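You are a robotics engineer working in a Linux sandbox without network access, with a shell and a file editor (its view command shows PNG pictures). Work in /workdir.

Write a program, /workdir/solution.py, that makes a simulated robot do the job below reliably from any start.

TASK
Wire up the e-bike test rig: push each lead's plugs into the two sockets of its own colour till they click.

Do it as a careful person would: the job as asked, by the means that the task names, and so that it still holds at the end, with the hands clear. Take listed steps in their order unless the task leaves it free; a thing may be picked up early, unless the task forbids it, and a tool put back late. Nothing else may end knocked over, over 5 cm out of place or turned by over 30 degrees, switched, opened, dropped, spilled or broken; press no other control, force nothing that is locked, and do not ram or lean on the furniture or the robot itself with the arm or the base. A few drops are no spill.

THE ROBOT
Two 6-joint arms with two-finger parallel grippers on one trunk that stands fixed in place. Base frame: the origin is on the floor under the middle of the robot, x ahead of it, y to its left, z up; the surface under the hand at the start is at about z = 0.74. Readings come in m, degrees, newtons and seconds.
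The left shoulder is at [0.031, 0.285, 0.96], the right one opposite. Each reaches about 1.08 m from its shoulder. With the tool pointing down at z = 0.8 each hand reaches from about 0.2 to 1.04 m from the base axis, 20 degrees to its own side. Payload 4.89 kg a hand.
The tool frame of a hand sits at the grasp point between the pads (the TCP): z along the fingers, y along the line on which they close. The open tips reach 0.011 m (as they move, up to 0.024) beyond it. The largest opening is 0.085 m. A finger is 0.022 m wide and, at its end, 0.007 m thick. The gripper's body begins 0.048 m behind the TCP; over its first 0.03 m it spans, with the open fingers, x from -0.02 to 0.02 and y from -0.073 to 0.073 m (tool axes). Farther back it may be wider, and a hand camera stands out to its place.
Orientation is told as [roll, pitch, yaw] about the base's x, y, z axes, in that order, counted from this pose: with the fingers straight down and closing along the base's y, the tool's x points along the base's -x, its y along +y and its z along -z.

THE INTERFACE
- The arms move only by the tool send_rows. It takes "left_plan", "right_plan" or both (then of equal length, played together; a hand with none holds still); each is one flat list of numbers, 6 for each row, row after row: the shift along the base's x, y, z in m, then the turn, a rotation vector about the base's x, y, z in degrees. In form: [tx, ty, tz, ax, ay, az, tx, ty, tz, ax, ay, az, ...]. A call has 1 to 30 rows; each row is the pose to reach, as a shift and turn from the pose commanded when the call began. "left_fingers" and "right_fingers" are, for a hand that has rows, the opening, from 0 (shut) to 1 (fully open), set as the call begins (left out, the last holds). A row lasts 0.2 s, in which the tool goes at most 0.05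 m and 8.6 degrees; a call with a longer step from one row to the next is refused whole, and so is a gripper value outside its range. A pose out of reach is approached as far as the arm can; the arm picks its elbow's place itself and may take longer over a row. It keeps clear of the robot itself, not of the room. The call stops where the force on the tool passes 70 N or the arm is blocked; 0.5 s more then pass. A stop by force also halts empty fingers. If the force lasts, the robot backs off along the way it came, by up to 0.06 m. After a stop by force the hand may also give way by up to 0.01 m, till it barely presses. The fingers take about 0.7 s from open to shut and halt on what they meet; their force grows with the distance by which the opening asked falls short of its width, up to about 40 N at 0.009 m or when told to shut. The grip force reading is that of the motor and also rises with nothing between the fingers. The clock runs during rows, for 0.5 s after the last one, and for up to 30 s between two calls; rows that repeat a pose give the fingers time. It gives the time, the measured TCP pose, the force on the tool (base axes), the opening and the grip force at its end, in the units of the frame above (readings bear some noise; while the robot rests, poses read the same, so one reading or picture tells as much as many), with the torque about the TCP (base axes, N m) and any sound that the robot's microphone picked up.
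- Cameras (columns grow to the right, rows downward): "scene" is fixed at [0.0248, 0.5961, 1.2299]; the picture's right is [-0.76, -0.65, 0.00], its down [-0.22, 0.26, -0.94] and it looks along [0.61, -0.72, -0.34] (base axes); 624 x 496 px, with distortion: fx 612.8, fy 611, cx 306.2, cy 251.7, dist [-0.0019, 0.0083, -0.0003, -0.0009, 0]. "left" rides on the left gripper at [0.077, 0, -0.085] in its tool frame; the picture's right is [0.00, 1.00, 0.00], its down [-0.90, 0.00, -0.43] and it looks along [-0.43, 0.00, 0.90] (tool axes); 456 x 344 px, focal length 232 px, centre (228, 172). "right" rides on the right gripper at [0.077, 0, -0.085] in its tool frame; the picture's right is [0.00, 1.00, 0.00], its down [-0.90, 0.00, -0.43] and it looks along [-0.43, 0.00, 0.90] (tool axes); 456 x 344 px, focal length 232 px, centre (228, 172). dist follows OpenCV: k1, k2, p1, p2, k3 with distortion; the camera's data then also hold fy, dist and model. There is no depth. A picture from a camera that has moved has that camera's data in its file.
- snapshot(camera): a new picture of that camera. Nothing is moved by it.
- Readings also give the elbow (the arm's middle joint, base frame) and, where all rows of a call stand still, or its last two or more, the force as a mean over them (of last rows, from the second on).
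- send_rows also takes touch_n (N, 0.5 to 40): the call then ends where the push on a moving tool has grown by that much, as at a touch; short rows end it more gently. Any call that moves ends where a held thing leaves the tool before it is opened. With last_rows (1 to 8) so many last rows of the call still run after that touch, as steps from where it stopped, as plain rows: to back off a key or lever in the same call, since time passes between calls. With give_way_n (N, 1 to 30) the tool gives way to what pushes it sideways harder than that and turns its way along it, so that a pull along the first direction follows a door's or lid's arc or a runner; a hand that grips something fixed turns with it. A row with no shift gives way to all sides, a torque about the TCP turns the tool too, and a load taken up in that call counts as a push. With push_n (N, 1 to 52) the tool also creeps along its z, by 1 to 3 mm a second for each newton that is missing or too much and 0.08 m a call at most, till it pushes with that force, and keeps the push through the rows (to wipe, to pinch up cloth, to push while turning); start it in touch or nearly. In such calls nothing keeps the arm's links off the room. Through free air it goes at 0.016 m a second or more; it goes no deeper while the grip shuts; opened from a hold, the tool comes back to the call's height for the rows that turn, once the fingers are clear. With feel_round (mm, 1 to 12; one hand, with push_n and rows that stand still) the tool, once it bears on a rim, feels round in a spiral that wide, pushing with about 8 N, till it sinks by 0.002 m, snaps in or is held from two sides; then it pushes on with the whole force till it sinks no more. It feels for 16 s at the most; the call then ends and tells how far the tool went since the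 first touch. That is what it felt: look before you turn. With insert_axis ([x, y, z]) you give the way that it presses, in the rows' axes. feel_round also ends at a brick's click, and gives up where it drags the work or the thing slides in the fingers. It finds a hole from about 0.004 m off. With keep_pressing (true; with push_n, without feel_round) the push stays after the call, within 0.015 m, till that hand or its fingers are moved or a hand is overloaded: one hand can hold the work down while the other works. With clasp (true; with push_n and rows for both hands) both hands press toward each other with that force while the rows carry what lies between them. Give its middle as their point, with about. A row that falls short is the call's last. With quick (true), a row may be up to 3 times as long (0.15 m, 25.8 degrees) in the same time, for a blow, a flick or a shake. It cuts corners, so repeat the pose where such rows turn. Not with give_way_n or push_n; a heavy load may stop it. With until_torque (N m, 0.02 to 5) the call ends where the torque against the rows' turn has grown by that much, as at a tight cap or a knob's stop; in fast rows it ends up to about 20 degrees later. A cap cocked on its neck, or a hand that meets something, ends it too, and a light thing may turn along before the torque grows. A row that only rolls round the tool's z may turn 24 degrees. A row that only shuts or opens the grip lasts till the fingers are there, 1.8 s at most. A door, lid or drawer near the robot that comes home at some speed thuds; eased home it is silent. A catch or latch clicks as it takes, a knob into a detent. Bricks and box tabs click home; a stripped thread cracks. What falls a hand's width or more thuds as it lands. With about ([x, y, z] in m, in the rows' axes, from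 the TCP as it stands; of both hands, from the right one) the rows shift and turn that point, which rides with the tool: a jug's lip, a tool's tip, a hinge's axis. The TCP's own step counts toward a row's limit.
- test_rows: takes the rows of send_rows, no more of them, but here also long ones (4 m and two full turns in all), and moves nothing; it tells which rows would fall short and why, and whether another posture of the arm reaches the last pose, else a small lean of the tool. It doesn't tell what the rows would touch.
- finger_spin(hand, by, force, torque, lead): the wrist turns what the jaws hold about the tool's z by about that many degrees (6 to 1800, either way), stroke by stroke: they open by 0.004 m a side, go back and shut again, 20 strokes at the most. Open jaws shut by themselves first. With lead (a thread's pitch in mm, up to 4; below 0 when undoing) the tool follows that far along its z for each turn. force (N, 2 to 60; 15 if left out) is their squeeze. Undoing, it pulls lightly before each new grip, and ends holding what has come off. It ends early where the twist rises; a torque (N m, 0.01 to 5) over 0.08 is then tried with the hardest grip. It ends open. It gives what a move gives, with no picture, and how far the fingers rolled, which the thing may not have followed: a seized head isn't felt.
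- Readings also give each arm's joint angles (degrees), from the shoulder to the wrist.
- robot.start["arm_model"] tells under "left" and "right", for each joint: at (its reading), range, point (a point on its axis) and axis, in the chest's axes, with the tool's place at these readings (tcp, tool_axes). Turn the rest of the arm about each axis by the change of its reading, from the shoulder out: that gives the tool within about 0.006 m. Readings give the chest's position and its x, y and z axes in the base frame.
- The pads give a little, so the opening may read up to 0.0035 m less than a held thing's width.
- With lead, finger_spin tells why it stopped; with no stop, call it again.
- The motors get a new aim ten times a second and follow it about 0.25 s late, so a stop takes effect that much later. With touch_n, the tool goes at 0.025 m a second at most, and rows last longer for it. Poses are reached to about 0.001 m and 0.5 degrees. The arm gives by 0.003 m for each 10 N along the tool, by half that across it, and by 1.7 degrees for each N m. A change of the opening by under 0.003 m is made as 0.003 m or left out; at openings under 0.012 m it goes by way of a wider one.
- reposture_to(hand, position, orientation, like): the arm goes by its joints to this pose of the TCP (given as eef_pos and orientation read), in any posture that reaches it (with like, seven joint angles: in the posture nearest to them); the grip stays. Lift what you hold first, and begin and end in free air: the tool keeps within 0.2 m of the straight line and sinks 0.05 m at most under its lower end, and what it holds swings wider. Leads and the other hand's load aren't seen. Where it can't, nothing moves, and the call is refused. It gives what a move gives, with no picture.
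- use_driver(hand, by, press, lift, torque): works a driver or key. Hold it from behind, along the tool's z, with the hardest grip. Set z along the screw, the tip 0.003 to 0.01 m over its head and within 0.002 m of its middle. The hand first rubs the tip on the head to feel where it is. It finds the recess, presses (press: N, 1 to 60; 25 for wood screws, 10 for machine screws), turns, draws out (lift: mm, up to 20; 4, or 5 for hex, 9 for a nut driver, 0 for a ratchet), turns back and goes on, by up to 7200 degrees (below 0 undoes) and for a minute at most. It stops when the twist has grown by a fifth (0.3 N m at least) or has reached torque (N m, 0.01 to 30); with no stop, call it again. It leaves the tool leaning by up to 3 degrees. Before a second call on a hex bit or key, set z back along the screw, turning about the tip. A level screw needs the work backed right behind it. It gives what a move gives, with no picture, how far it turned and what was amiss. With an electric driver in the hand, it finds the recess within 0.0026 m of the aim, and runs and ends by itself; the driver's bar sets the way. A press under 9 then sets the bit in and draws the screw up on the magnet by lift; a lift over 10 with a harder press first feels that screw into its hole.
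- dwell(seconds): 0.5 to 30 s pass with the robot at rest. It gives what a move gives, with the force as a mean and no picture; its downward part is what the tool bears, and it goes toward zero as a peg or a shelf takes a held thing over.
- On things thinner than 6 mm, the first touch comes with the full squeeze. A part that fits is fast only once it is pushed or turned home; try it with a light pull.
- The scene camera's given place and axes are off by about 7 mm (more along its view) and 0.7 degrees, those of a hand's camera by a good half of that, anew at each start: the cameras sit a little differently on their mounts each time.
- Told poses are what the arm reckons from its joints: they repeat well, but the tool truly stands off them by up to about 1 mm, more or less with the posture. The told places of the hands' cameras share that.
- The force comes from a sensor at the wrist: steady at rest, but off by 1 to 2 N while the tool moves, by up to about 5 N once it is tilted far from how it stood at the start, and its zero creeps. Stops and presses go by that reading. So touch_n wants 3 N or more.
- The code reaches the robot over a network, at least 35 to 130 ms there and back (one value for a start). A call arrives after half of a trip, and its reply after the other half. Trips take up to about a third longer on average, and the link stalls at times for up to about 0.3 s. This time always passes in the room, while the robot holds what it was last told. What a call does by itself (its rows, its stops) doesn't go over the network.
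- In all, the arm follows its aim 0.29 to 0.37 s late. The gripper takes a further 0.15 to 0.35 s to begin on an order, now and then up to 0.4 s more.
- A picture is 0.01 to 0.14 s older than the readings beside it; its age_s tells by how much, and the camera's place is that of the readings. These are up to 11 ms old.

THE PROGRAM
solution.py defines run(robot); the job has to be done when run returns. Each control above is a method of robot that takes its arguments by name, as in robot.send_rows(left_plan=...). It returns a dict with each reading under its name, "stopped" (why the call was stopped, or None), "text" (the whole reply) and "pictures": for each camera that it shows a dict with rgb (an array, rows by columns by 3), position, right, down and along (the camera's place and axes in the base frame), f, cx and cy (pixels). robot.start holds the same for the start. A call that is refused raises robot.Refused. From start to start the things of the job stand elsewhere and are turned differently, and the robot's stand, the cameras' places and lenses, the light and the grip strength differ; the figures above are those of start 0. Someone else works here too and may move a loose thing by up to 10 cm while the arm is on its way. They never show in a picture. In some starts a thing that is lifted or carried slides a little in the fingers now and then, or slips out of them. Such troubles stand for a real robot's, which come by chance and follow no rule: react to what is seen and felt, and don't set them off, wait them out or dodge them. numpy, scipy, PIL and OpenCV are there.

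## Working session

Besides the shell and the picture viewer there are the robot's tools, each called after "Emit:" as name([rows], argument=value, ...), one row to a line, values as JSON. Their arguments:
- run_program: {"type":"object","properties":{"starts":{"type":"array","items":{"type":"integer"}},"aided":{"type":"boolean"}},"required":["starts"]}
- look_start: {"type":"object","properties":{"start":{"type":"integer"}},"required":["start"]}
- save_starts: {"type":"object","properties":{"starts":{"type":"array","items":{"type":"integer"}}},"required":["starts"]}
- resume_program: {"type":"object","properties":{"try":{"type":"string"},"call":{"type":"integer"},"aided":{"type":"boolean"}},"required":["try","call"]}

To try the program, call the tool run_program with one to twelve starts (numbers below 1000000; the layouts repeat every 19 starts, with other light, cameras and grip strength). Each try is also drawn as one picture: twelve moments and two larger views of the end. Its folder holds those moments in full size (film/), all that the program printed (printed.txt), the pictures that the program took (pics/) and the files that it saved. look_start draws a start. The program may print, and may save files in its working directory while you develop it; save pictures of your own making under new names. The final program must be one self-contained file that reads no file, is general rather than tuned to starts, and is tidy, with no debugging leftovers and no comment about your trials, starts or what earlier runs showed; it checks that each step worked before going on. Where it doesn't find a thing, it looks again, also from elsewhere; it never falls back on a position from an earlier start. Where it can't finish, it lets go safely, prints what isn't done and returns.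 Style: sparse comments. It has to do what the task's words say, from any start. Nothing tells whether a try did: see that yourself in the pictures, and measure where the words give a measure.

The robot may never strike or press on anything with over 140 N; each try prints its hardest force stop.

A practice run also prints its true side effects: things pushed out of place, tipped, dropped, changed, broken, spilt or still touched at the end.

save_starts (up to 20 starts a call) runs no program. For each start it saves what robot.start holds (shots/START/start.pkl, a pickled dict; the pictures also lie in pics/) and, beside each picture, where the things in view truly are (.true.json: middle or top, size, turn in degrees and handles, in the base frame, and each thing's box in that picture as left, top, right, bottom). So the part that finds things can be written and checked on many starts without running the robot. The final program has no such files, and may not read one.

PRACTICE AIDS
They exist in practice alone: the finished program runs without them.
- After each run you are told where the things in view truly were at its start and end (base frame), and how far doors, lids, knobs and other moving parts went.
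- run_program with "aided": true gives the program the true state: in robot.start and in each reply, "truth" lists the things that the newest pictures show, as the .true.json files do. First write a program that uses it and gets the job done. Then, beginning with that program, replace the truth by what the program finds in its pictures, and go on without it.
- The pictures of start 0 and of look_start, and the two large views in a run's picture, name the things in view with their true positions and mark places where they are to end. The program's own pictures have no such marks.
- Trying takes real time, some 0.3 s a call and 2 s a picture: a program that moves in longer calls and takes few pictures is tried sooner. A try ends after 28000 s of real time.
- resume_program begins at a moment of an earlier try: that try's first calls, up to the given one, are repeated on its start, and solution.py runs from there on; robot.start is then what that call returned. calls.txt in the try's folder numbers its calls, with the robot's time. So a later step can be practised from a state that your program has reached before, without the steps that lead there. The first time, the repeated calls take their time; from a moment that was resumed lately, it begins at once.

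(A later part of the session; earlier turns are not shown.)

```bash
cd /workdir/dev; cat p_plan.py
```

```text
ENTRY_HEIGHT, CLEAR_LIFT = 0.069, 0.014
WIDEST_TURN = np.radians(105)
BLOCKED = 8.0

# The fingers and their links as blocks: half width, thickness beyond the opening, and reach along the tool.
FINGER_BLOCKS = np.array([(0.011, 0.007, TIP), (0.011, 0.013, 0.016), (0.015, 0.027, -0.017), (0.015, 0.05, -0.045)])
# Stances of the fingers: lean, how far they reach below the point, how far back they stand, and a cost.
FIRM_STANCES = [(15, 0.0075, 0, 0), (25, 0.0075, 0, 0.3), (15, 0.0045, 0, 0.5), (15, 0.0075, 0.004, 0.6),
                (35, 0.0075, 0, 0.8), (25, 0.0075, 0.004, 1.2)]
LIGHT_STANCES = [(0, 0.0075, 0, 0), (15, 0.0075, 0, 0.1), (30, 0.0075, 0, 0.4)]
PINCH = (0, 0.0016, 0, 1.0)
ENTRIES = np.array([(x, y, 0) for x in np.arange(-0.036, 0.037, 0.004) for y in np.arange(-0.04, 0.041, 0.004)])
EXITS = np.array([(x, y, 0) for x in np.arange(-0.08, 0.021, 0.01) for y in np.arange(-0.05, 0.051, 0.01)])


class Scene:
    """The leads as one survey shows them; filled maps the places of sockets that got a plug to their colours."""

    def __init__(self, looks, rig, filled):
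        self.looks, self.rig = sorted(looks, key=lambda look: look.view.axes[2, 2]), rig
        self.seated = {s: colour for s, colour in filled.items() if not self.shows_empty(s, colour)}
        self.vacant = {colour: [s for s in SOCKETS[colour] if s not in self.seated] for colour in COLOURS}
        self.plugs = {colour: find_plugs(looks, rig, colour, len(places))
                      for colour, places in self.vacant.items() if places}
        self.home = [Plug(colour, np.r_[rig.at(s, PLUG_FRONT, SOCKET_HEIGHT), rig.inward, 0], 1.0)
                     for s, colour in self.seated.items()]
        self.cloud = find_cables(self.looks, rig, self.loose() + self.home)

    def loose(self):
        return [plug for plugs in self.plugs.values() for plug in plugs]

    def complete(self):
        return len(self.loose()) + len(self.seated) == 2 * len(COLOURS)

    def refine(self, look, plug):
        """Take in a close look at a plug; its better pose, or None if it no longer lies there."""
        self.looks = [look] + self.looks
        better = fit_plug(self.looks + [look], plug, self.rig.bench)
        if likeness([look], plug.colour, better.pose) < 0.4:
            return None
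        self.plugs[plug.colour] = [better if other is plug else other for other in self.plugs[plug.colour]]
        self.cloud = find_cables(self.looks, self.rig, self.loose() + self.home)
        return better

    def shows_empty(self, s, colour):
        """Whether some look sees clean through where a plug in this socket would be."""
        for look in self.looks:
            pixels = look.view.project(self.rig.at(s, np.arange(0.018, 0.034, 0.002), SOCKET_HEIGHT))
            covered = np.maximum(sample(look.tints[colour], pixels), sample(look.others(colour), pixels))
            if look.shows(pixels).all() and covered.mean() < 0.15:
                return True
        return False

    def trace(self, plug, count=14):
        """Points down the plug's cable, 6 mm apart, each with the heading that leads back to the plug."""
        points = self.cloud[plug.colour]
        at, way, path, gaps = plug.centre + OUTLINE_T[0] * plug_axes(plug.pose), -unit(plug.heading), [], 0
        while len(path) < count and gaps < 4:
            ahead = at + 0.006 * way
            offset = points - ahead
            near = ((np.abs(offset @ way) < 0.004) & (np.abs(offset @ np.cross(UP, way)) < 0.006)
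                    & (np.abs(offset[:, 2]) < 0.009))
            gaps = 0 if near.any() else gaps + 1
            if near.any():
                middle = offset[near].mean(0)
                ahead = ahead + middle - (middle @ way) * way
                way = (0.009 * way + ahead - at) * (1, 1, 0)
                way /= np.linalg.norm(way)
            at = ahead
            path.append((at, np.arctan2(-way[1], -way[0]), gaps == 0))
        return [(point, heading) for point, heading, seen in path if seen]

    def arcs_over(self, plug, grip):
        """The finished leads under whose arcs the plug's cable runs behind the grip."""
        own = np.concatenate([plug_balls(plug.pose)[::-1, :3]] + [[at] for at, _ in self.trace(plug, 24)])
        fingers = grip.point + (0 if grip.entry is None else grip.entry)
        own = own[np.linalg.norm(own - fingers, axis=1).argmin():]
        arcs = []
        for colour, points in self.cloud.items():
            above = (cdist(own[:, :2], points[:, :2]) < 0.008) & (points[:, 2] > own[:, 2:] + 0.003)
            if not self.vacant[colour] and any(not wraps(colour, s) for s in self.rig.local(own[above.any(1)])[:, 0]):
                arcs.append(colour)
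        return arcs

    def obstacles(self, plug, cable):
        """All of the leads but this plug and the given stretch of its cable, as balls (x, y, z, radius, give)."""
        own = np.array([point for point, _ in cable] + list(plug_balls(plug.pose)[:, :3]))
        parts = [np.array([[9.0, 9.0, 0.0, 0.0, 1.0]])]
        for colour, points in self.cloud.items():
            if colour == plug.colour:
                points = points[cdist(points * (1, 1, 0.6), own * (1, 1, 0.6)).min(1) > 0.008]
            tails = [plug_balls(other.pose)[0, :3] for other in self.home if other.colour == colour]
            lever = cdist(points, np.reshape(tails, (-1, 3))).min(1, initial=1)
            parts.append(np.column_stack([points, 0 * lever + CABLE_RADIUS, np.clip(0.6 * lever, 0.002, 0.025)]))
        for others, give in ((self.loose(), 0.025), (self.home, 0.0001)):
            parts += [np.insert(plug_balls(other.pose), 4, give, axis=1) for other in others if other is not plug]
        return np.concatenate(parts)


class Grip:
    """A way to take a plug or cable at a point; entry and exit are level offsets on the way in and out."""

    def __init__(self, bench, point, heading, radius, stance, slack, aside):
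        lean, depth, back, self.cost = stance
        self.point, self.heading, self.radius, self.lean = point, heading, radius, lean
        self.opening, self.axes = 2 * radius + slack, tool_axes(heading, lean)
        self.level = np.array([unit(heading), unit(heading + np.pi / 2), UP])
        front, heel = self.axes @ (-HALF_FINGER, 0, TIP), self.axes @ (HALF_FINGER, 0, TIP)
        lowest = max(bench + 0.0006, point[2] - depth)
        self.position = point + (HALF_FINGER - back) * unit(heading) - front + aside * self.axes[:, 1]
        self.position[2] = lowest - heel[2]
        self.over = point[2] + radius + 0.002 - lowest
        self.entry, self.exit = None, np.zeros(3)

    def raised(self, by):
        return self.position + self.axes[:, 2] * by / self.axes[2, 2]

    def room(self, balls):
        """How far each ball lies outside each of the open fingers' blocks, the space between them included."""
        x, y, z = ((balls[:, :3] - self.position) @ self.axes).T
        gaps = np.stack([np.abs(x), np.abs(y) - self.opening / 2, z], -1) - FINGER_BLOCKS[:, None]
        return np.linalg.norm(gaps.clip(0), axis=-1) + gaps.max(-1).clip(None, 0) - balls[:, 3]

    def hanging(self, balls):
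        """Which balls are high enough for fingers that hover over the point to push them aside."""
        return (balls[:, :3] - self.raised(self.over)) @ self.axes[:, 2] < TIP - 0.0005

    def strain(self, rig, balls, entries, goals, opening):
        """How far fingers let down at entries push hanging balls on their way to goals, in shares of their give."""
        across = self.axes[:, :2]
        local = (balls[:, :3] - self.position) @ across
        side = local - (entries @ across)[:, None]
        shut = FINGER_BLOCKS[1, :2] + balls[:, 3:4]
        pushed = (shut + (0, opening / 2) - np.sign(side) * (local - (goals @ across)[:, None])).clip(0)
        pushed = pushed * (1 + (np.sign(side) * (rig.axes[1] @ across)).clip(0))
        pushed = np.where(np.abs(side) > shut + 0.001, pushed, np.inf).min(-1)
        return (pushed / balls[:, 4]).max(-1, initial=0)


def fits(rig, position, axes, opening):
    return reachable(position, axes) and rig_clearance(rig, position, axes, opening) > 0.001


def rate_grip(rig, grip, balls):
    """Choose the grip's entry and give its cost: below 1 it is clean, from BLOCKED on it would catch something."""
    if not (fits(rig, grip.position, grip.axes, grip.opening) and reachable(grip.raised(ENTRY_HEIGHT), grip.axes)):
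        return np.inf
    room, hanging = grip.room(balls), grip.hanging(balls)
    if room[:, balls[:, 4] < 0.001].min(initial=1) < 0.0015:
        return np.inf
    low = room[:2, ~hanging].min(initial=1)
    cost = 250 * np.clip(0.003 - low, 0, 0.004) + (BLOCKED - 500 * low if low < -0.001 else 0)
    cost += 3 * (-room[2:] / balls[:, 4]).max(initial=0)
    if room[:2, hanging].min(initial=1) > 0.001:
        return cost
    # Shut fingers go down beside the hanging cables and then shoulder them out of the way.
    entries, high = ENTRIES @ grip.level, balls[hanging]
    strain = grip.strain(rig, high, entries, 0 * entries, grip.opening)
    beside = np.abs(((high[:, :3] - grip.position - entries[:, None]) @ grip.axes)[..., :2]) - FINGER_BLOCKS[1, :2]
    gap = (beside.max(-1) - high[:, 3]).min(-1)
    prices = (1 + 20 * np.linalg.norm(entries, axis=1) + 2 * strain + 12 * (strain - 1).clip(0)
              + 300 * (0.004 - gap).clip(0))
    for choice in np.argsort(prices)[:25]:
        entry = entries[choice]
        if (prices[choice] < 20 and fits(rig, grip.raised(grip.over) + entry, grip.axes, 0)
                and reachable(grip.raised(ENTRY_HEIGHT) + entry, grip.axes)):
            grip.entry = entry
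            return cost + prices[choice]
    return np.inf


def rate_exit(rig, grip, plug, balls):
    """Choose how to draw the plug out from under what hangs over it before lifting it, and give the cost."""
    exits, high = EXITS @ grip.level, balls[grip.hanging(balls)]
    entry = np.zeros((1, 3)) if grip.entry is None else grip.entry[None]
    strain = grip.strain(rig, high, entry, exits, 2 * grip.radius)
    nose, across = np.linspace(grip.point, plug.centre + PIN_TIP * unit(plug.heading), 12), grip.axes[:, :2]
    over = balls[balls[:, 2] > plug.centre[2] + 0.006]
    prices = 25 * np.linalg.norm(exits, axis=1) + np.nan_to_num(1.5 * strain + 12 * (strain - 1).clip(0), posinf=20)
    if len(over):
        apart, nearest = cKDTree(over[:, :3] @ across).query((nose + exits[:, None]) @ across)
        overlap = (over[nearest, 3] + 0.007 - apart).clip(0, 0.004)
        prices += (overlap * np.where(over[nearest, 4] < 0.006, 2500, 900)).max(1)
    for choice in np.argsort(prices):
        if fits(rig, grip.raised(CLEAR_LIFT) + exits[choice], grip.axes, 2 * grip.radius):
            grip.exit = exits[choice]
            return prices[choice]
    return 0.0


def best_grip(rig, plug, point, heading, radius, balls, stances):
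    """The best of the grips at a point, over the stances and over wide and narrow openings."""
    if abs(wrap(heading - rig.inward)) > WIDEST_TURN:
        return None
    balls = balls[np.linalg.norm((balls[:, :3] - point)[:, :2], axis=1) < 0.12]
    near = balls[np.linalg.norm((balls[:, :3] - point)[:, :2], axis=1) < 0.075]
    spans = ((0.012, 0, 0), (0.0065, 0, 0.15), (0.0065, 0.0015, 0.4), (0.0065, -0.0015, 0.4))
    grips = []
    for stance, (slack, aside, cost) in itertools.product(stances, spans):
        grip = Grip(rig.bench, point, heading, radius, stance, slack, aside)
        if all(other.cost > grip.cost + cost for other in grips):
            grip.cost += cost + rate_grip(rig, grip, near)
            grips.append(grip)
    grips = [grip for grip in sorted(grips, key=lambda grip: grip.cost)[:4] if np.isfinite(grip.cost)]
    for grip in grips:
        grip.cost += 0.6 * rate_exit(rig, grip, plug, balls)
    return min(grips, key=lambda grip: grip.cost, default=None)


def body_grip(scene, plug):
    """The best grip on the plug that is firm enough to push it home."""
    balls = scene.obstacles(plug, scene.trace(plug, 4))
    return best_grip(scene.rig, plug, plug.centre, plug.heading, PLUG_RADIUS, balls, FIRM_STANCES)


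def plan_shift(scene, plug, socket, shun):
    """For a plug that can't be taken for good where it lies: a grip on it or its cable, and where to bring that."""
    rig, cable = scene.rig, scene.trace(plug, 18)
    balls = scene.obstacles(plug, cable)
    holds = [(plug.centre, plug.heading, PLUG_RADIUS, LIGHT_STANCES + [PINCH])]
    for point, heading in cable[2:-2]:
        height = rig.bench + CABLE_RADIUS if point[2] < rig.bench + 0.008 else point[2]
        holds.append((np.r_[point[:2], height], heading, CABLE_RADIUS, LIGHT_STANCES))
    grips = []
    for (point, heading, radius, stances), facing in itertools.product(holds, (0, np.pi)):
        grip = best_grip(rig, plug, point, heading + facing, radius, balls, stances)
        if grip:
            grip.cost += 40 * np.linalg.norm(point - plug.centre) + shun(point)
            grip.cost += 5 * any(wraps(other, socket) for other in scene.arcs_over(plug, grip))
            grips.append(grip)
    plans = []
    for grip in sorted(grips, key=lambda grip: grip.cost)[:4]:
        cost, goal = free_place(scene, plug, socket, grip, balls)
        if goal:
            plans.append((grip.cost + cost, grip, goal))
    return min(plans, key=lambda plan: plan[0], default=None)


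def at_rest(spread):
    """Distance from the face and splay of a loose plug that lies so far beside its lead's seated one."""
    return 0.027 + 2.4 * spread ** 2, 5.5 * spread


def resting_places(scene, plug):
    """Places (s, d, splay) where the plug's springy cable will let it lie, each with a cost."""
    rig = scene.rig
    splay = wrap(plug.heading - rig.inward)
    anchors = [s for s in SOCKETS[plug.colour] if s in scene.seated]
    places = []
    for aside, back in itertools.product(np.arange(-0.08, 0.081, 0.01), np.arange(-0.06, 0.061, 0.015)):
        s, d, _ = rig.local(plug.centre + aside * unit(plug.heading + np.pi / 2) - back * unit(plug.heading))
        if not anchors or abs(s - anchors[0]) < 0.165:
            swung = splay + aside / 0.16
            cost = (50 if anchors else 15) * abs(back)
            places += [(s, d, swung - np.clip(swung, -turn, turn), cost + 2 * turn) for turn in (0, 0.5, 1.2)]
    for anchor, spread, back in itertools.product(anchors, np.arange(-0.16, 0.161, 0.01), (0.005, 0.02, 0.035)):
        d, splay = at_rest(spread)
        wrong_side = spread * (scene.vacant[plug.colour][0] - anchor) < 0
        places.append((anchor + spread, d + back, splay, 30 * back + 2.0 * wrong_side))
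    return [place for place in places if -0.31 < place[0] < 0.34 and 0.03 < place[1] < 0.18]


def free_place(scene, plug, socket, grip, balls):
    """The cost and the goal (position, axes, lift on the way) for the tool that brings the plug to lie clear."""
    rig, best = scene.rig, (np.inf, None)
    everything = cKDTree(balls[:, :2])
    hanging = cKDTree(balls[(balls[:, 2] > rig.bench + 0.014) | (balls[:, 3] == 0), :2])
    start, overhang = grip.position + grip.exit, np.linalg.norm(grip.point - plug.centre)
    barriers = [other for other in COLOURS if not scene.vacant[other] and wraps(other, socket)]
    fence = np.concatenate([scene.cloud[other] for other in scene.arcs_over(plug, grip)] + [[(9, 9, 9)]])
    for s, d, splay, cost in resting_places(scene, plug):
        centre, heading = rig.at(s, d, PLUG_RADIUS), rig.inward + splay
        turn = wrap(heading - plug.heading)
        tool = centre + Rotation.from_rotvec(turn * UP).apply(grip.position - plug.centre)
        tool[2] = grip.position[2] - (grip.point[2] - rig.bench - grip.radius)
        body, tail = (centre + np.outer(t, unit(heading)) for t in ((-0.014, 0, 0.014), (-0.035, -0.05, -0.065)))
        moved = np.linalg.norm(centre - plug.centre) + 0.03 * abs(turn)
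        cost += (300 * max(0.028 - everything.query(body[:, :2])[0].min(), 0)
                 + 60 * max(0.015 - everything.query(tail[:, :2])[0].min(), 0)
                 + 100 * max(0.02 - hanging.query(tail[:, :2])[0].min(), 0)
                 + 12 * moved + 200 * max(0.03 - moved, 0) + 4 * max(abs(splay) - 0.9, 0))
        if cost >= best[0] or abs(wrap(grip.heading + turn - rig.inward)) > WIDEST_TURN:
            continue
        way = np.linspace(start, tool, 30)[:, :2]
        passed = cdist(way, balls[:, :2]).min(0) < 0.02
        lift = max((balls[passed, 2] - rig.bench).max(initial=0) + 0.008, CLEAR_LIFT) + 0.15 * overhang
        cost += (50 * (lift - CLEAR_LIFT) + 12 * (cdist(way, fence[:, :2]).min() < 0.005)
                 + 6 * any(encloses(other, s, d) for other in barriers))
        axes = tool_axes(grip.heading + turn, grip.lean)
        if (cost < best[0] and fits(rig, tool - 0.003 * rig.axes[1], axes, grip.opening)
                and reachable(tool + ENTRY_HEIGHT * UP, axes)
                and stretch(centre + 0.02 * UP, tool_axes(heading, 15)) < LONGEST_STRETCH - 0.012):
            best = (cost, (tool, axes, lift))
    return best


def arc(colour):
    """Where the cable of a lead that is plugged in at both ends will hang (s, d)."""
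    low, high = sorted(SOCKETS[colour])
    share = np.linspace(0, 1, 41)
    return low + (high - low) * (share - 0.11 * np.sin(2 * np.pi * share)), 0.04 + 0.095 * np.sin(np.pi * share) ** 0.9


def encloses(colour, s, d):
    return d < np.interp(s, *arc(colour), left=0, right=0) - 0.005


def wraps(colour, socket):
    """Whether a plug from within this lead's arc would drag the arc taut on its way to the socket."""
    return max(min(SOCKETS[colour]) - socket, socket - max(SOCKETS[colour])) > 0.045


def cover(colour, socket, s, d):
    """How badly this lead, once plugged in at both ends, stands in the way of a plug at (s, d)."""
    arc_s, arc_d = (np.r_[line, ends] for line, ends in zip(arc(colour), (SOCKETS[colour], (0.025, 0.025))))
    nearness = np.clip((0.034 - np.hypot(arc_s - s, arc_d - d - 0.01)) / 0.014, 0, 1)
    return max((nearness * np.interp(arc_d, [0.04, 0.07, 0.1, 0.13], [5, 2, 2, 3])).max(),
               5 * (wraps(colour, socket) and encloses(colour, s, d)))


def clutter(scene, colour, start, end):
    """How badly this lead, lying loose, stands in the way of a plug that slides from start to end (s, d)."""
    points = np.concatenate([scene.cloud[colour]] + [plug_balls(plug.pose)[:, :3] for plug in scene.plugs[colour]])
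    apart = cdist(np.linspace(end, start, 10), scene.rig.local(points)[:, :2]).min(1)
    nearness = np.clip((0.026 - apart) / 0.008, 0, 1)
    return 2.0 * nearness[0] + 1.5 * nearness.max()


def openings(scene, colour):
    """The ways to go on with a lead: (plug, socket, where that plug lies, where the other lies, where it will lie)."""
    rig, (low, high) = scene.rig, sorted(SOCKETS[colour])
    plugs = scene.plugs[colour]
    places = [rig.local(plug.centre)[:2] for plug in plugs]
    if len(plugs) < 2:
        return [(plug, s, at, None, None) for plug, at in zip(plugs, places) for s in scene.vacant[colour]]
    across = unit(np.angle(sum(np.exp(1j * plug.heading) for plug in plugs)) + np.pi / 2)
    order = (0, 1) if (plugs[1].centre - plugs[0].centre) @ across > 0 else (1, 0)
    ways = []
    for (a, b), s, side in ((order, low, 1), (order[::-1], high, -1)):
        spread = np.clip(side * (places[b][0] - s), 0.01, 0.16)
        stays = abs(s + side * spread - places[b][0]) < 0.015
        end = places[b] if stays else np.array([s + side * spread, at_rest(spread)[0]])
        ways.append((plugs[a], s, places[a], places[b], end))
    return ways


def rank_openings(scene):
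    """The next plug and socket of each way to go on, with the trouble that it makes for the plugs still to come."""
    leads = frozenset(colour for colour in scene.plugs if scene.plugs[colour])
    ways = {colour: openings(scene, colour) for colour in leads}

    @functools.lru_cache(None)
    def hindrance(colour, k, other, lies_loose):
        _, s, first, second, end = ways[colour][k]
        slides = [(s, first, first)] + ([] if end is None else [(sum(SOCKETS[colour]) - s, second, end)])
        return sum(clutter(scene, other, a, b) if lies_loose else cover(other, socket, *b) for socket, a, b in slides)

    def price(colour, k, left):
        _, s, first, _, end = ways[colour][k]
        cramped = 0 if end is None else np.interp(np.hypot(end[0] - s, 0.4 * end[1]), [0.03, 0.055], [5, 0])
        others = sum(hindrance(colour, k, other, other in left) for other in COLOURS if other != colour)
        return 3 * abs(first[0] - s) + cramped + others

    @functools.lru_cache(None)
    def least(left):
        return min((price(colour, k, left) + least(left - {colour})
                    for colour in left for k in range(len(ways[colour]))), default=0)

    return [(price(colour, k, leads) + least(leads - {colour}) - 8 * (len(scene.vacant[colour]) < 2), way[0], way[1])
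            for colour in COLOURS if colour in leads for k, way in enumerate(ways[colour])]
```

```bash
cd /workdir/dev; cat p_job.py
```

```text
# Places for the hand's camera: s, d, h, then the tool's lean and turn in degrees.
OVERVIEW = (0.0, 0.30, 0.34, 20, 0)
RING_VIEWS = [(-0.22, 0.19, 0.12, 45, 0), (-0.10, 0.16, 0.12, 45, 35), (0.0, 0.15, 0.17, 20, 0),
              (0.10, 0.16, 0.12, 45, -35), (0.22, 0.19, 0.12, 45, 0)]
LEAD_VIEWS = [(-0.22, 0.185, 0.28, 0, 0), (-0.10, 0.30, 0.24, 22, 0), (0.12, 0.185, 0.28, 0, 0),
              (0.22, 0.29, 0.22, 22, 0)]
OTHER_VIEWS = [(-0.26, 0.28, 0.24, 15, 0), (-0.12, 0.17, 0.22, 0, 0), (0.0, 0.30, 0.22, 22, 0),
               (0.08, 0.17, 0.22, 0, 0), (0.24, 0.24, 0.25, 10, 0)]
CARRY_HEIGHT = 0.066
STANDOFF, ENTERED = PIN_TIP + 0.006, PIN_TIP - 0.002
LIGHT_TOUCH, CARRY_TOUCH, FIRM_PUSH, HARDEST_PUSH = 5, 7, 24, 46
MOST_ROUNDS = 45


class Job:
    def __init__(self, robot):
        self.hand, self.idle_hand = Hand(robot, "left"), Hand(robot, "right")
        self.rig, self.mount, self.places = None, np.zeros(6), {}
        self.filled, self.doubtful = {}, {}
        self.failures, self.setbacks = [], dict.fromkeys(COLOURS, 0)

    def travel(self, *poses, opening=None, berth=0.008, **options):
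        """Move through poses, swerving where the hand would come near the rig."""
        hand, path = self.hand, [(self.hand.aim, self.hand.aim_axes)]
        for pose in poses:
            path += between(path[-1], pose, 0.035)
        width = max(hand.width, opening or 0)
        swerved = [(p + self.rig.axes[1] * max(berth - rig_clearance(self.rig, p, r, width), 0), r) for p, r in path]
        return hand.move(*swerved[1:], opening=opening, **options)

    def go_to_view(self, s, d, h, lean, turn):
        axes = tool_axes(self.rig.inward + np.radians(turn), lean)
        position = within_reach(self.rig.at(s, d, h) - axes @ CAMERA_ON_TOOL, axes)
        self.travel((position, axes), opening=FULL_OPENING, berth=0.03, rest=1)

    def picture_from(self, *place):
        self.go_to_view(*place)
        return self.hand.picture()

    def look(self, picture):
        return Look(View(picture, self.mount), self.rig, self.hand.fingertips())

    def locate_rig(self):
        """Find the rig roughly, then measure it and the hand camera's seat from the rings; False if not found."""
        self.idle_hand.move((np.array([0.42, -0.60, 1.20]), None))
        for lookout in (None, (0.45, 0.25, -70), (0.65, 0.2, -90), (0.35, 0.15, -30)):
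            if lookout:
                self.hand.move((np.array([*lookout[:2], 1.1]), tool_axes(np.radians(lookout[2]), 15)), rest=1)
            score, self.rig = search_rig(View(self.hand.picture(None if lookout else "scene")))
            if score < 0.2:
                continue
            pictures = [self.picture_from(*OVERVIEW)]
            score, self.rig = search_rig(View(pictures[0]))
            if score < 0.2:
                continue
            pictures += [self.picture_from(*place) for place in RING_VIEWS]
            measured = calibrate(pictures, self.rig)
            if measured:
                self.rig, self.mount, places = measured
                self.places = dict(zip([s for colour in COLOURS for s in SOCKETS[colour]], places))
                note_rig(self)  #dbg
                return True
            self.go_to_view(*OVERVIEW)
        return False

    def survey(self):
        """Look over the leads, and again from elsewhere if a plug is missing."""
        scenes = []
        for views in (LEAD_VIEWS, OTHER_VIEWS):
            looks = []
            for place in views[::-1] if self.rig.local(self.hand.position)[0] > 0 else views:
                looks.append(self.look(self.picture_from(*place)))
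                note_look(self, "survey" if views is LEAD_VIEWS else "other", looks[-1])  #dbg
            scenes.append(Scene(looks, self.rig, self.filled))
            note_scene(self, scenes[-1])  #dbg
            if scenes[-1].complete():
                self.filled = dict(scenes[-1].seated)
                break
        return max(scenes, key=lambda scene: len(scene.loose()) + len(scene.seated))

    def look_closer(self, scene, plug):
        """The plug as seen again from just above it, or None if it no longer lies there."""
        heading = self.rig.inward + np.clip(wrap(plug.heading - self.rig.inward), -1.3, 1.3)
        axes = tool_axes(heading, 15)
        position = within_reach(plug.centre - 0.095 * axes[:, 2], axes)
        self.travel((position + 0.03 * UP, axes), (position, axes), opening=0.05, rest=1)
        look = self.look(self.hand.picture())
        note_look(self, "hover", look)  #dbg
        return scene.refine(look, plug)

    def shun(self, point):
        return sum(4.5 for place in self.failures if np.linalg.norm((place - point)[:2]) < 0.01)

    def doubt_all(self):
        """A cable may have been tugged: every plug that is in by now is to be pressed once more."""
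        self.doubtful = {**dict.fromkeys(self.filled, FIRM_PUSH), **self.doubtful}

    def rise(self, opening, among_cables=True):
        """Let go and draw the fingers straight back out; if they catch on a cable, wriggle them free."""
        hand = self.hand
        hand.move(opening=opening, rest=3)
        bottom = hand.aim
        lift = hand.axes[:, 2] * max(0.1 - self.rig.local(bottom)[2], 0.01) / hand.axes[2, 2]
        if among_cables:
            for aside in (0, 0.012, -0.012):
                if hand.move((bottom + lift + aside * hand.axes[:, 1], None), step=0.005, touch_n=LIGHT_TOUCH):
                    return
                self.doubt_all()
                hand.move((bottom + 0.15 * lift, None), step=0.005, touch_n=2 * LIGHT_TOUCH)
        hand.move((bottom + lift, None), step=0.015)

    def take(self, grip):
        """Close the fingers at the grip; whether they hold one thing of the expected width. If not, they leave."""
        hand, shoulders = self.hand, grip.entry is not None
        entry = grip.entry if shoulders else 0.0
        above = grip.raised(ENTRY_HEIGHT) + entry
        if not self.travel((above, grip.axes), berth=0.001, rest=2, opening=0.0 if shoulders else grip.opening):
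            return False
        hand.settle(above, grip.axes, 0.0008)
        careful = dict(step=0.005, touch_n=LIGHT_TOUCH)
        if shoulders:
            hover = grip.raised(grip.over)
            if not (hand.move((hover + entry, None), **careful) and hand.move((hover, None), **careful)):
                note_look(self, "blocked", self.look(hand.picture()))  #dbg
                self.doubt_all()
                hand.move((np.r_[(hover + entry)[:2], hand.aim[2]], None), **careful)
                self.rise(0.0)
                return False
            hand.move(opening=grip.opening, rest=3)
        hand.move((grip.position, None), **careful)
        short = hand.position[2] - grip.position[2]
        if short < 0.0025:
            hand.move(opening=0.0, rest=4)
            note(self, "short %.1f width %.1f" % (short * 1e3, hand.width * 1e3))  #dbg
            if holds(hand, grip.radius):
                return True
        note(self, "not taken, short %.1f" % (short * 1e3))  #dbg
        note_look(self, "blocked", self.look(hand.picture()))  #dbg
        self.rise(grip.opening)
        return False

    def bring(self, grip, *poses):
        """Carry what is held out from among the cables and through poses; if it snags or slips, give it up."""
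        hand = self.hand
        lifted = grip.raised(CLEAR_LIFT)
        path = [(lifted, grip.axes), (lifted + grip.exit, grip.axes), *poses]
        if self.travel(*path, berth=0.001, step=0.02, touch_n=CARRY_TOUCH, rest=1) and holds(hand, grip.radius):
            return True
        note(self, "bring failed at %s w %.1f" % (self.rig.local(hand.position), hand.width * 1e3))  #dbg
        note_look(self, "snag", self.look(hand.picture()))  #dbg
        if holds(hand, grip.radius):
            self.doubt_all()
            self.failures.append(grip.point)
            legs = [np.linspace(a[0], b[0], 20) for a, b in zip(path, path[1:])]
            leg = np.argmin([np.linalg.norm(points - hand.position, axis=1).min() for points in legs])
            self.travel(*path[leg:0:-1], berth=0.001, step=0.02, touch_n=2 * CARRY_TOUCH)
            self.lower(grip.position[2])
        self.rise(grip.opening)
        return False

    def lower(self, level):
        hand = self.hand
        hand.move((np.r_[hand.aim[:2], level + 0.001], None), step=0.005, touch_n=LIGHT_TOUCH)

    def shift_plug(self, scene, plug, s):
        """Bring a plug that can't be taken for good where it lies to a free place."""
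        plan = plan_shift(scene, plug, s, self.shun)
        if not plan:
            note(self, "no shift plan")  #dbg
            return
        _, grip, (position, axes, lift) = plan
        note_grip(self, "shift cost %.1f to %s turn %.0f lift %.0f" % (plan[0], self.rig.local(position), np.degrees(Rotation.from_matrix(axes @ grip.axes.T).as_rotvec()[2]), lift * 1e3), grip)  #dbg
        self.failures.append(grip.point)
        lifted = grip.raised(max(position[2] + lift - grip.position[2], CLEAR_LIFT)) + grip.exit
        if self.take(grip) and self.bring(grip, (lifted, grip.axes), (np.r_[position[:2], lifted[2]], axes)):
            self.lower(position[2])
            note_look(self, "shifted", self.look(self.hand.picture()))  #dbg
            self.rise(grip.opening)

    def socket_pose(self, s, held, lean):
        """The tool's pose with the held plug's middle in the socket's mouth, rolled as far as the reach needs."""
        for roll in range(0, 46, 5):
            axes = tool_axes(self.rig.inward, lean, roll)
            mouth = self.rig.at(self.places[s], 0, SOCKET_HEIGHT) - axes @ held
            if stretch(mouth + (CARRY_HEIGHT - SOCKET_HEIGHT) * UP, axes) < LONGEST_STRETCH:
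                break
        return mouth, axes

    def plug_in(self, scene, plug, grip, s):
        """Take the plug and push it into the socket at s; whether it went in."""
        hand, outward = self.hand, self.rig.axes[1]
        if not self.take(grip):
            return False
        held = (plug.centre - hand.position) @ hand.axes * (1, 0, 1)
        note_held(self, "grip", plug, held)  #dbg
        mouth, axes = self.socket_pose(s, held, grip.lean - np.degrees(plug.pitch))
        ready = mouth + STANDOFF * outward
        above = ready + (CARRY_HEIGHT - SOCKET_HEIGHT) * UP + 0.008 * outward
        lifted = grip.raised(above[2] - grip.position[2]) + grip.exit
        if not self.bring(grip, (lifted, grip.axes), (above, axes), (ready, axes)):
            return False
        hand.settle(ready, axes, 0.0004)
        note_held(self, "pre", plug, held)  #dbg
        clicked, depth = self.push(mouth, PLUG_FRONT, HARDEST_PUSH)
        if not clicked and depth > ENTERED:
            note_held(self, "miss", plug, held)  #dbg
            clicked, depth = self.feel_in(s, mouth, axes)
        if clicked or depth < ENTERED:
            self.filled[s] = plug.colour
            self.doubtful.pop(s, None)
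            self.rise(0.02, among_cables=False)
            if not clicked:
                self.press_again(s, HARDEST_PUSH)
            return True
        hand.move((ready, axes), (above, axes), step=0.01)
        _, goal = free_place(scene, plug, s, grip, scene.obstacles(plug, scene.trace(plug)))
        position, axes = goal[:2] if goal else (grip.position + grip.exit, grip.axes)
        self.travel((np.r_[position[:2], above[2]], axes), berth=0.001, step=0.02, touch_n=CARRY_TOUCH)
        self.lower(position[2])
        self.rise(grip.opening)
        return False

    def push(self, mouth, start, most):
        """Push the held plug on in steps till it clicks or resists; whether it clicked, and how far out it stayed."""
        hand, outward = self.hand, self.rig.axes[1]
        idle, clicked = hand.force, False
        trail = ""  #dbg
        for d in np.arange(start - 0.001, -0.006, -0.003):
            hand.move((mouth + d * outward, None), step=0.003, rest=1)
            depth, force = (hand.position - mouth) @ outward, (hand.force - idle) @ outward
            trail += " | %.1f %.0fN %s" % (depth * 1e3, force, hand.heard)  #dbg
            if clicked:
                break
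            clicked = "snap" in hand.heard
            if not clicked and (hand.halted or force > (FIRM_PUSH - 4 if depth > ENTERED else most)):
                break
        note(self, "push" + trail)  #dbg
        hand.move((hand.position - 0.0007 * outward, None), step=0.004)
        return clicked, depth

    def feel_in(self, s, mouth, axes):
        """The pin bears on the socket's rim: feel round for the hole, square up about the pin and push on there."""
        hand, outward = self.hand, self.rig.axes[1]
        pin = (self.rig.at(self.places[s], -PIN_TIP, SOCKET_HEIGHT) - mouth) @ axes
        hand.shift(0.0015 * outward)
        hand.move(rest=2, push_n=12, feel_round=6, insert_axis=(-outward).tolist())
        hand.aim, hand.aim_axes = hand.position, hand.axes
        snapped, position = "snap" in hand.heard, hand.position + (hand.axes - axes) @ pin
        note(self, "feel %s %s %s: %s" % (self.rig.axes @ (position - mouth) * 1e3, hand.heard, hand.reply["left_orientation"], hand.reply["text"][-330:].replace("\n", " ")))  #dbg
        hand.move((position, axes))
        depth = (position - mouth) @ outward
        clicked, depth = self.push(position - depth * outward, depth - 0.003, FIRM_PUSH if snapped else HARDEST_PUSH)
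        return clicked or snapped, depth

    def press_again(self, s, most):
        """Take the plug in the socket at s a little farther back and press it home."""
        hand, outward = self.hand, self.rig.axes[1]
        mouth, axes = self.socket_pose(s, np.array([0.0, 0.0, 0.0205]), 15)
        start = PLUG_FRONT + 0.003
        position = mouth + start * outward
        self.travel((position - 0.075 * axes[:, 2], axes), opening=0.02, berth=0.001, rest=3)
        if hand.move((position, None), step=0.005, touch_n=CARRY_TOUCH):
            hand.move(opening=0.0, rest=4)
            note(self, "again %.0f width %.1f" % (s * 1e3, hand.width * 1e3))  #dbg
            if holds(hand, PLUG_RADIUS):
                self.push(mouth, start - 0.004, most)
        self.rise(0.02, among_cables=False)

    def appraise(self, scene, plug, s):
        """The best firm grip on the plug, and how much speaks against bringing it straight to the socket at s."""
        grip = body_grip(scene, plug)
        if not grip:
            return None, BLOCKED
        caught = any(wraps(other, s) for other in scene.arcs_over(plug, grip))
        return grip, min(grip.cost + caught * max(BLOCKED + 2 - self.setbacks[plug.colour], 0), BLOCKED)

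    def advance(self, scene):
        """Plug in the plug that makes the least trouble, or shift it to where it can be taken."""
        options = [(trouble + 0.6 * (self.appraise(scene, plug, s)[1] + self.shun(plug.centre))
                    + self.setbacks[plug.colour], s, plug) for trouble, plug, s in rank_openings(scene)]
        _, s, rough = min(options, key=lambda option: option[0])
        plug = self.look_closer(scene, rough)
        note_plug(self, ("" if plug else "GONE ") + "to %.0f [%s]" % (s * 1e3, " ".join("%s%.0f" % (p.colour[0], c) for c, _, p in options)), plug or rough)  #dbg
        if plug:
            grip, effort = self.appraise(scene, plug, s)
            note_grip(self, "body %.1f %s" % (effort, grip and "".join(c[0] for c in scene.arcs_over(plug, grip))), grip)  #dbg
            if effort + self.shun(plug.centre) >= BLOCKED:
                self.shift_plug(scene, plug, s)
            elif self.plug_in(scene, plug, grip, s):
                return
        self.failures.append(rough.centre)
        self.setbacks[rough.colour] += 1

    def wire(self):
        """Work till every socket holds its plug or nothing more can be done; the last survey."""
        scene = self.survey()
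        for _ in range(MOST_ROUNDS):
            if scene.loose():
                self.advance(scene)
            elif self.doubtful:
                doubtful, self.doubtful = self.doubtful, {}
                for s in sorted(set(doubtful) & set(scene.seated)):
                    self.press_again(s, doubtful[s])
            else:
                break
            scene = self.survey()
        return scene


def holds(hand, radius):
    return 1.6 * radius - 0.002 < hand.width < 2 * radius + 0.002


def within_reach(position, axes):
    while stretch(position, axes) > LONGEST_STRETCH:
        position = position + 0.02 * (SHOULDER - position) * (1, 1, 0)
    return position


def run(robot):
    job = Job(robot)
    if not job.locate_rig():
        print("The rig's sockets were not found; nothing is plugged in.")
        return
    scene = job.wire()
    missing = [colour for colour, places in scene.vacant.items() for _ in places]
    print("Not plugged in: " + ", ".join(missing) if missing else "All twelve plugs are in.")
```

```bash
cd /workdir/dev; cat p_hand.py; cat odd.py; cat loc.py; cat scene.py; cat t_plan.py
```

```text
TOOL_DOWN = np.diag([-1.0, 1.0, -1.0])
CAMERA_ON_TOOL = np.array([0.077, 0.0, -0.085])
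FULL_OPENING = 0.085
TIP, HALF_FINGER = 0.0238, 0.011
SHOULDER = np.array([0.06, 0.42, 0.96])
LONGEST_STRETCH = 0.811


def tool_axes(heading, lean, roll=0.0):
    """Fingers down, leaning towards the heading (degrees), the camera behind them; rolled about the heading."""
    return Rotation.from_euler("yxz", [-np.radians(lean), np.radians(roll), heading]).as_matrix() @ TOOL_DOWN


def stretch(position, axes):
    """How far the left arm's wrist must be from its shoulder for this pose of the tool."""
    wrist = position - 0.242 * axes[:, 2] - SHOULDER
    bearing = np.arctan2(wrist[1], wrist[0]) + np.arcsin(min(0.134 / np.hypot(*wrist[:2]), 1))
    link = np.cross(axes[:, 2], unit(bearing + np.pi / 2))
    wrist = wrist - 0.1 * link / np.linalg.norm(link)
    return np.hypot(wrist @ unit(bearing), wrist[2])


def reachable(position, axes):
    wrist = position - 0.242 * axes[:, 2]
    return 0.19 < stretch(position, axes) < LONGEST_STRETCH and np.hypot(*wrist[:2]) > 0.25


def hand_corners(opening):
    """The outermost points of fingers, links, body and camera, in the tool's axes."""
    half = opening / 2
    corners = [(x * sign, y, z) for sign in (1, -1) for x, y, z in (
        (0.011, half + 0.007, TIP), (0.011, half + 0.013, 0.016), (0.015, half + 0.027, -0.02),
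        (0.015, max(0.064, half + 0.035), -0.06), (0.027, 0.027, -0.1), (0.027, 0.027, -0.2),
        (0.038, 0, -0.1), (0.038, 0, -0.2), (0, 0.038, -0.1), (0, 0.038, -0.2))]
    corners += [(-0.054, 0.015, -0.085), (-0.054, 0.015, -0.125), (0.085, 0.015, -0.083), (0.099, 0.015, -0.106)]
    return np.array([(x, y * sign, z) for x, y, z in corners for sign in (1, -1)])


def rig_clearance(rig, position, axes, opening):
    """How far the hand keeps in front of the rig's plinth, face and handlebar."""
    s, d, h = rig.local(position + hand_corners(opening) @ axes.T).T
    front = np.select([h < 0.015, h < 0.085], [0.007, 0.001], -0.014)
    return np.max([d - front, np.abs(s) - 0.37, h - 0.24], axis=0).min()


def between(start, goal, step):
    (position, axes), (goal_position, goal_axes) = start, goal
    turn = Rotation.from_matrix(goal_axes @ axes.T).as_rotvec()
    count = int(max(np.linalg.norm(goal_position - position) / step, np.linalg.norm(turn) / 0.13)) + 1
    return [(position + (goal_position - position) * share, Rotation.from_rotvec(turn * share).as_matrix() @ axes)
            for share in np.arange(1, count + 1) / count]


class Hand:
    """One arm: what it last read, and the pose that it was last told to take (aim)."""

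    def __init__(self, robot, side):
        self.robot, self.side = robot, side
        self.read(robot.start)
        self.aim, self.aim_axes = self.position, self.axes

    def read(self, reply):
        self.reply = reply  #dbg
        angles = reply[self.side + "_orientation"]
        self.axes = Rotation.from_euler("xyz", angles, degrees=True).as_matrix() @ TOOL_DOWN
        self.position = np.array(reply[self.side + "_eef_pos"])
        self.force = np.array(reply[self.side + "_ft_force"])
        self.width = reply[self.side + "_grip_width"]
        self.heard = str(reply.get("heard") or "")
        self.halted = bool(reply.get("stopped")) or "out of reach" in reply.get("text", "")
        note_reply(reply)  #dbg

    def move(self, *poses, step=0.04, opening=None, rest=0, **options):
        """Go through poses (position, axes or None); False if the arm was stopped or fell short."""
        path = [(self.aim, self.aim_axes)]
        for position, axes in poses:
            path += between(path[-1], (position, path[-1][1] if axes is None else axes), step)
        path = path[1:] + path[-1:] * rest
        if opening is not None:
            options[self.side + "_fingers"] = float(opening / FULL_OPENING)
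        while path:
            part, path = path[:30], path[30:]
            plan = [np.r_[p - self.aim, Rotation.from_matrix(r @ self.aim_axes.T).as_rotvec(degrees=True)]
                    for p, r in part]
            self.read(self.robot.send_rows(**{self.side + "_plan": np.ravel(plan).tolist()}, **options))
            if self.halted:
                self.aim, self.aim_axes = self.position, self.axes
                return False
            self.aim, self.aim_axes = part[-1]
        return True

    def shift(self, by, **options):
        return self.move((self.aim + by, None), **options)

    def settle(self, position, axes, tolerance):
        """In free air, trim the aim till the measured pose is the one wanted."""
        for _ in range(3):
            turn = Rotation.from_matrix(axes @ self.axes.T).magnitude()
            if np.linalg.norm(position - self.position) < tolerance and turn < 0.012:
                break
            self.aim, self.aim_axes = self.position, self.axes
            self.move((position, axes), rest=1)

    def fingertips(self):
        """The inner corners of the fingertips on the camera's side."""
        reach = TIP - 0.0125 * (self.width / FULL_OPENING) ** 2
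        return self.position + np.array([(HALF_FINGER, y * self.width, reach) for y in (-0.5, 0.5)]) @ self.axes.T

    def picture(self, camera=None):
        camera = camera or self.side
        return self.robot.snapshot(camera=camera)["pictures"][camera]
import sys,re,glob
# print only the irregular rounds of traces
for pat in sys.argv[1:]:
  for f in sorted(glob.glob(f'/workdir/runs/{pat}/trace.txt'),key=lambda f:int(re.search(r'start(\d+)',f).group(1))):
    print('=====',f.split('/')[-2])
    for b in open(f).read().split('\n#')[1:]:
        L=b.splitlines()
        if not re.search(r'!!|shift|MISS|LOST|GONE|fail|not taken|feel|Traceback|miss',b) and (b.count('push')==b.count('snap') or 'again' in b and ' to ' not in b): continue
        out=[re.sub(r' call \d+ t\d+ real \d+ seated',' n',L[0])]
        for l in L[1:]:
            l=l.strip()
            if l.startswith('short') or 'held' in l or l.startswith('INJECT'):
                if l.startswith('short') and not re.search(r'width (1[23]|[34])\.',l): out.append(l)
                continue
            l=re.sub(r' \[[a-z]-?\d.*?\]','',l); l=re.sub(r' err.*','',l); l=re.sub(r'grip at \[.*?\] r6 face -?\d+','',l) if l.startswith('body') else l
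            l=re.sub(r'\s+',' ',l).replace('. ',' ').replace('.]',']').replace(' entry None','').replace(' exit [-0 0]','').replace(' exit [0 0]','').replace(' low 0.6','')
            if l.startswith('feel'): l=l[:60]
            out.append(l[:170])
        print('#'+'; '.join(out))
from lib1 import *
ims=[]
for a in sys.argv[1:]:
    run,ii=a.split(':'); D=load(run)
    for i in ii.split(','):
        sc,p=hovered(D,int(i)); t=time.time(); g=body_grip(sc,p); txt='body %s'%grip_text(sc.rig,g); goal=None
        tg=float(re.search(r'#%d call.*\n.* to (-?\d+)'%(int(i)-4),open(f'../runs/{run}/trace.txt').read()).group(1))/1e3; ao=sc.arcs_over(p,g) if g else []; txt+=' to %.0f over %s'%(tg*1e3,ao)
        if not g or g.cost>=BLOCKED or any(wraps(o,tg) for o in ao):
            pl=plan_shift(sc,p,tg,lambda p:0)
            if pl: _,g,goal=pl; txt+='\nshift %.1f lift %.0f %s'%(pl[0],goal[2]*1e3,grip_text(sc.rig,g))
        im=local_draw(sc,p,g,goal); txt=txt.replace(' entry','\n   entry')
        ImageDraw.Draw(im).text((3,3),f"{run} #{i} {p.colour} h {D['R'].local(p.centre)[2]*1e3:.1f} p {np.degrees(p.pitch):.0f} {time.time()-t:.1f}s\n"+txt,fill=(255,255,255)); ims.append(im)
stack(ims,'a',4)
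from lib1 import *
ims=[]
for a in sys.argv[1:]:
    run,ii=a.split(':'); D=load(run)
    for i in ii.split(','):
        t=time.time(); sc=mkscene(D,int(i)); print(a,i,time.time()-t); ims.append(draw(sc))
stack(ims,'a')
from lib1 import *
for a in sys.argv[1:]:
  run,ii=a.split(':'); D=load(run); rig=D['R']
  for i in ii.split(','):
    sc=mkscene(D,int(i)); print('--',run,i); t=time.time()
    opts=[]
    for tr,p,s in rank_openings(sc):
        g=body_grip(sc,p); opts.append((tr+0.6*min(g.cost if g else 8,8),p,s,g,tr))
    for c,p,s,g,tr in sorted(opts,key=lambda o:o[0])[:4]: print(p.colour,rig.local(p.centre),round(p.score,2),s,round(tr,1),grip_text(rig,g))
    print(time.time()-t)
```

```bash
cd /workdir/dev; python odd.py '014_start13' | cut -c1-260
```

```text
===== 014_start13
#6 n 1; red(217,58,7 -28/0 0.96) to 80; body 8.0 None grip None; no shift plan
#11 n 1; red(217,58,7 -28/0 0.96) to 80; body 8.0 None grip None; no shift plan
#58 n 8; blu(15,23,7 20/0 0.79) to -150; body 8.0 None grip None; shift cost 11.3 to [-0.005 0.146 0.027] turn -32 lift 25 grip at [-9 92 2] r2 face 17 lean 30 open 17 exit [-50 -30] cost 4.2
#76 n 10; pur(146,31,7 22/0 0.95) to 220; body 8.0 None grip None; shift cost 10.4 to [0.101 0.185 0.026] turn 22 lift 32 grip at [100 143 2] r2 face 20 lean 15 open 11 entry [-12 12] exit [-10 40] cost 7.9
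#82 n 10; pur(188,130,7 69/0 0.98) to 220; body 0.0 lean 15 open 25 cost 0.0; push | 25.3 24N; push | 21.5 9N | 21.0 14N | 19.5 18N | 15.9 16N snap | 15.9 22N
#89 n 11; red(217,58,6 -26/-3 0.94) to 80; body 8.0 None grip None; no shift plan
#94 n 11; red(217,58,6 -26/-5 0.94) to 80; body 8.0 None grip None; no shift plan
#99 n 11; red(217,58,6 -25/-4 0.95) to 80; body 8.0 None grip None; no shift plan
#104 n 11; red(217,58,7 -28/0 0.95) to 80; body 8.0 None grip None; no shift plan
#109 n 11; red(217,58,7 -28/0 0.96) to 80; body 8.0 None grip None; no shift plan
#114 n 11; red(217,58,6 -27/0 0.95) to 80; body 8.0 None grip None; no shift plan
#119 n 11; red(217,58,6 -26/-3 0.95) to 80; body 8.0 None grip None; no shift plan
#124 n 11; red(217,58,7 -27/0 0.95) to 80; body 8.0 None grip None; no shift plan
#129 n 11; red(217,58,6 -25/-6 0.94) to 80; body 8.0 None grip None; no shift plan
#134 n 11; red(217,58,6 -27/-2 0.95) to 80; body 8.0 None grip None; no shift plan
#139 n 11; red(217,58,6 -25/-5 0.94) to 80; body 8.0 None grip None; no shift plan
#144 n 11; red(217,58,7 -25/-5 0.95) to 80; body 8.0 None grip None; no shift plan
#149 n 11; red(217,58,6 -26/-3 0.95) to 80; body 8.0 None grip None; no shift plan
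#154 n 11; red(217,58,6 -26/-4 0.94) to 80; body 8.0 None grip None; no shift plan
#159 n 11; red(217,58,7 -27/-1 0.95) to 80; body 8.0 None grip None; no shift plan
#164 n 11; red(218,58,6 -24/-6 0.93) to 80; body 8.0 None grip None; no shift plan
#169 n 11; red(217,57,6 -27/-0 0.96) to 80; body 8.0 None grip None; no shift plan
#174 n 11; red(217,58,6 -26/-4 0.94) to 80; body 8.0 None grip None; no shift plan
#179 n 11; red(217,58,6 -26/-3 0.94) to 80; body 8.0 None grip None; no shift plan
#184 n 11; red(217,58,7 -27/0 0.95) to 80; body 8.0 None grip None; no shift plan
#189 n 11; red(217,58,6 -27/-1 0.95) to 80; body 8.0 None grip None; no shift plan
#194 n 11; red(217,58,6 -27/-1 0.95) to 80; body 8.0 None grip None; no shift plan
#199 n 11; red(217,58,6 -26/-3 0.95) to 80; body 8.0 None grip None; no shift plan
#204 n 11; red(218,58,6 -24/-7 0.93) to 80; body 8.0 None grip None; no shift plan
#209 n 11; red(217,58,6 -25/-3 0.94) to 80; body 8.0 None grip None; no shift plan
#214 n 11; red(218,58,6 -24/-7 0.93) to 80; body 8.0 None grip None; no shift plan
#219 n 11; red(217,58,6 -26/-2 0.95) to 80; body 8.0 None grip None; no shift plan
#224 n 11; red(217,58,6 -25/-6 0.93) to 80; body 8.0 None grip None; no shift plan
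#229 n 11; red(217,58,6 -25/-5 0.95) to 80; body 8.0 None grip None; no shift plan
#234 n 11; red(217,58,6 -26/-3 0.94) to 80; body 8.0 None grip None; no shift plan
```

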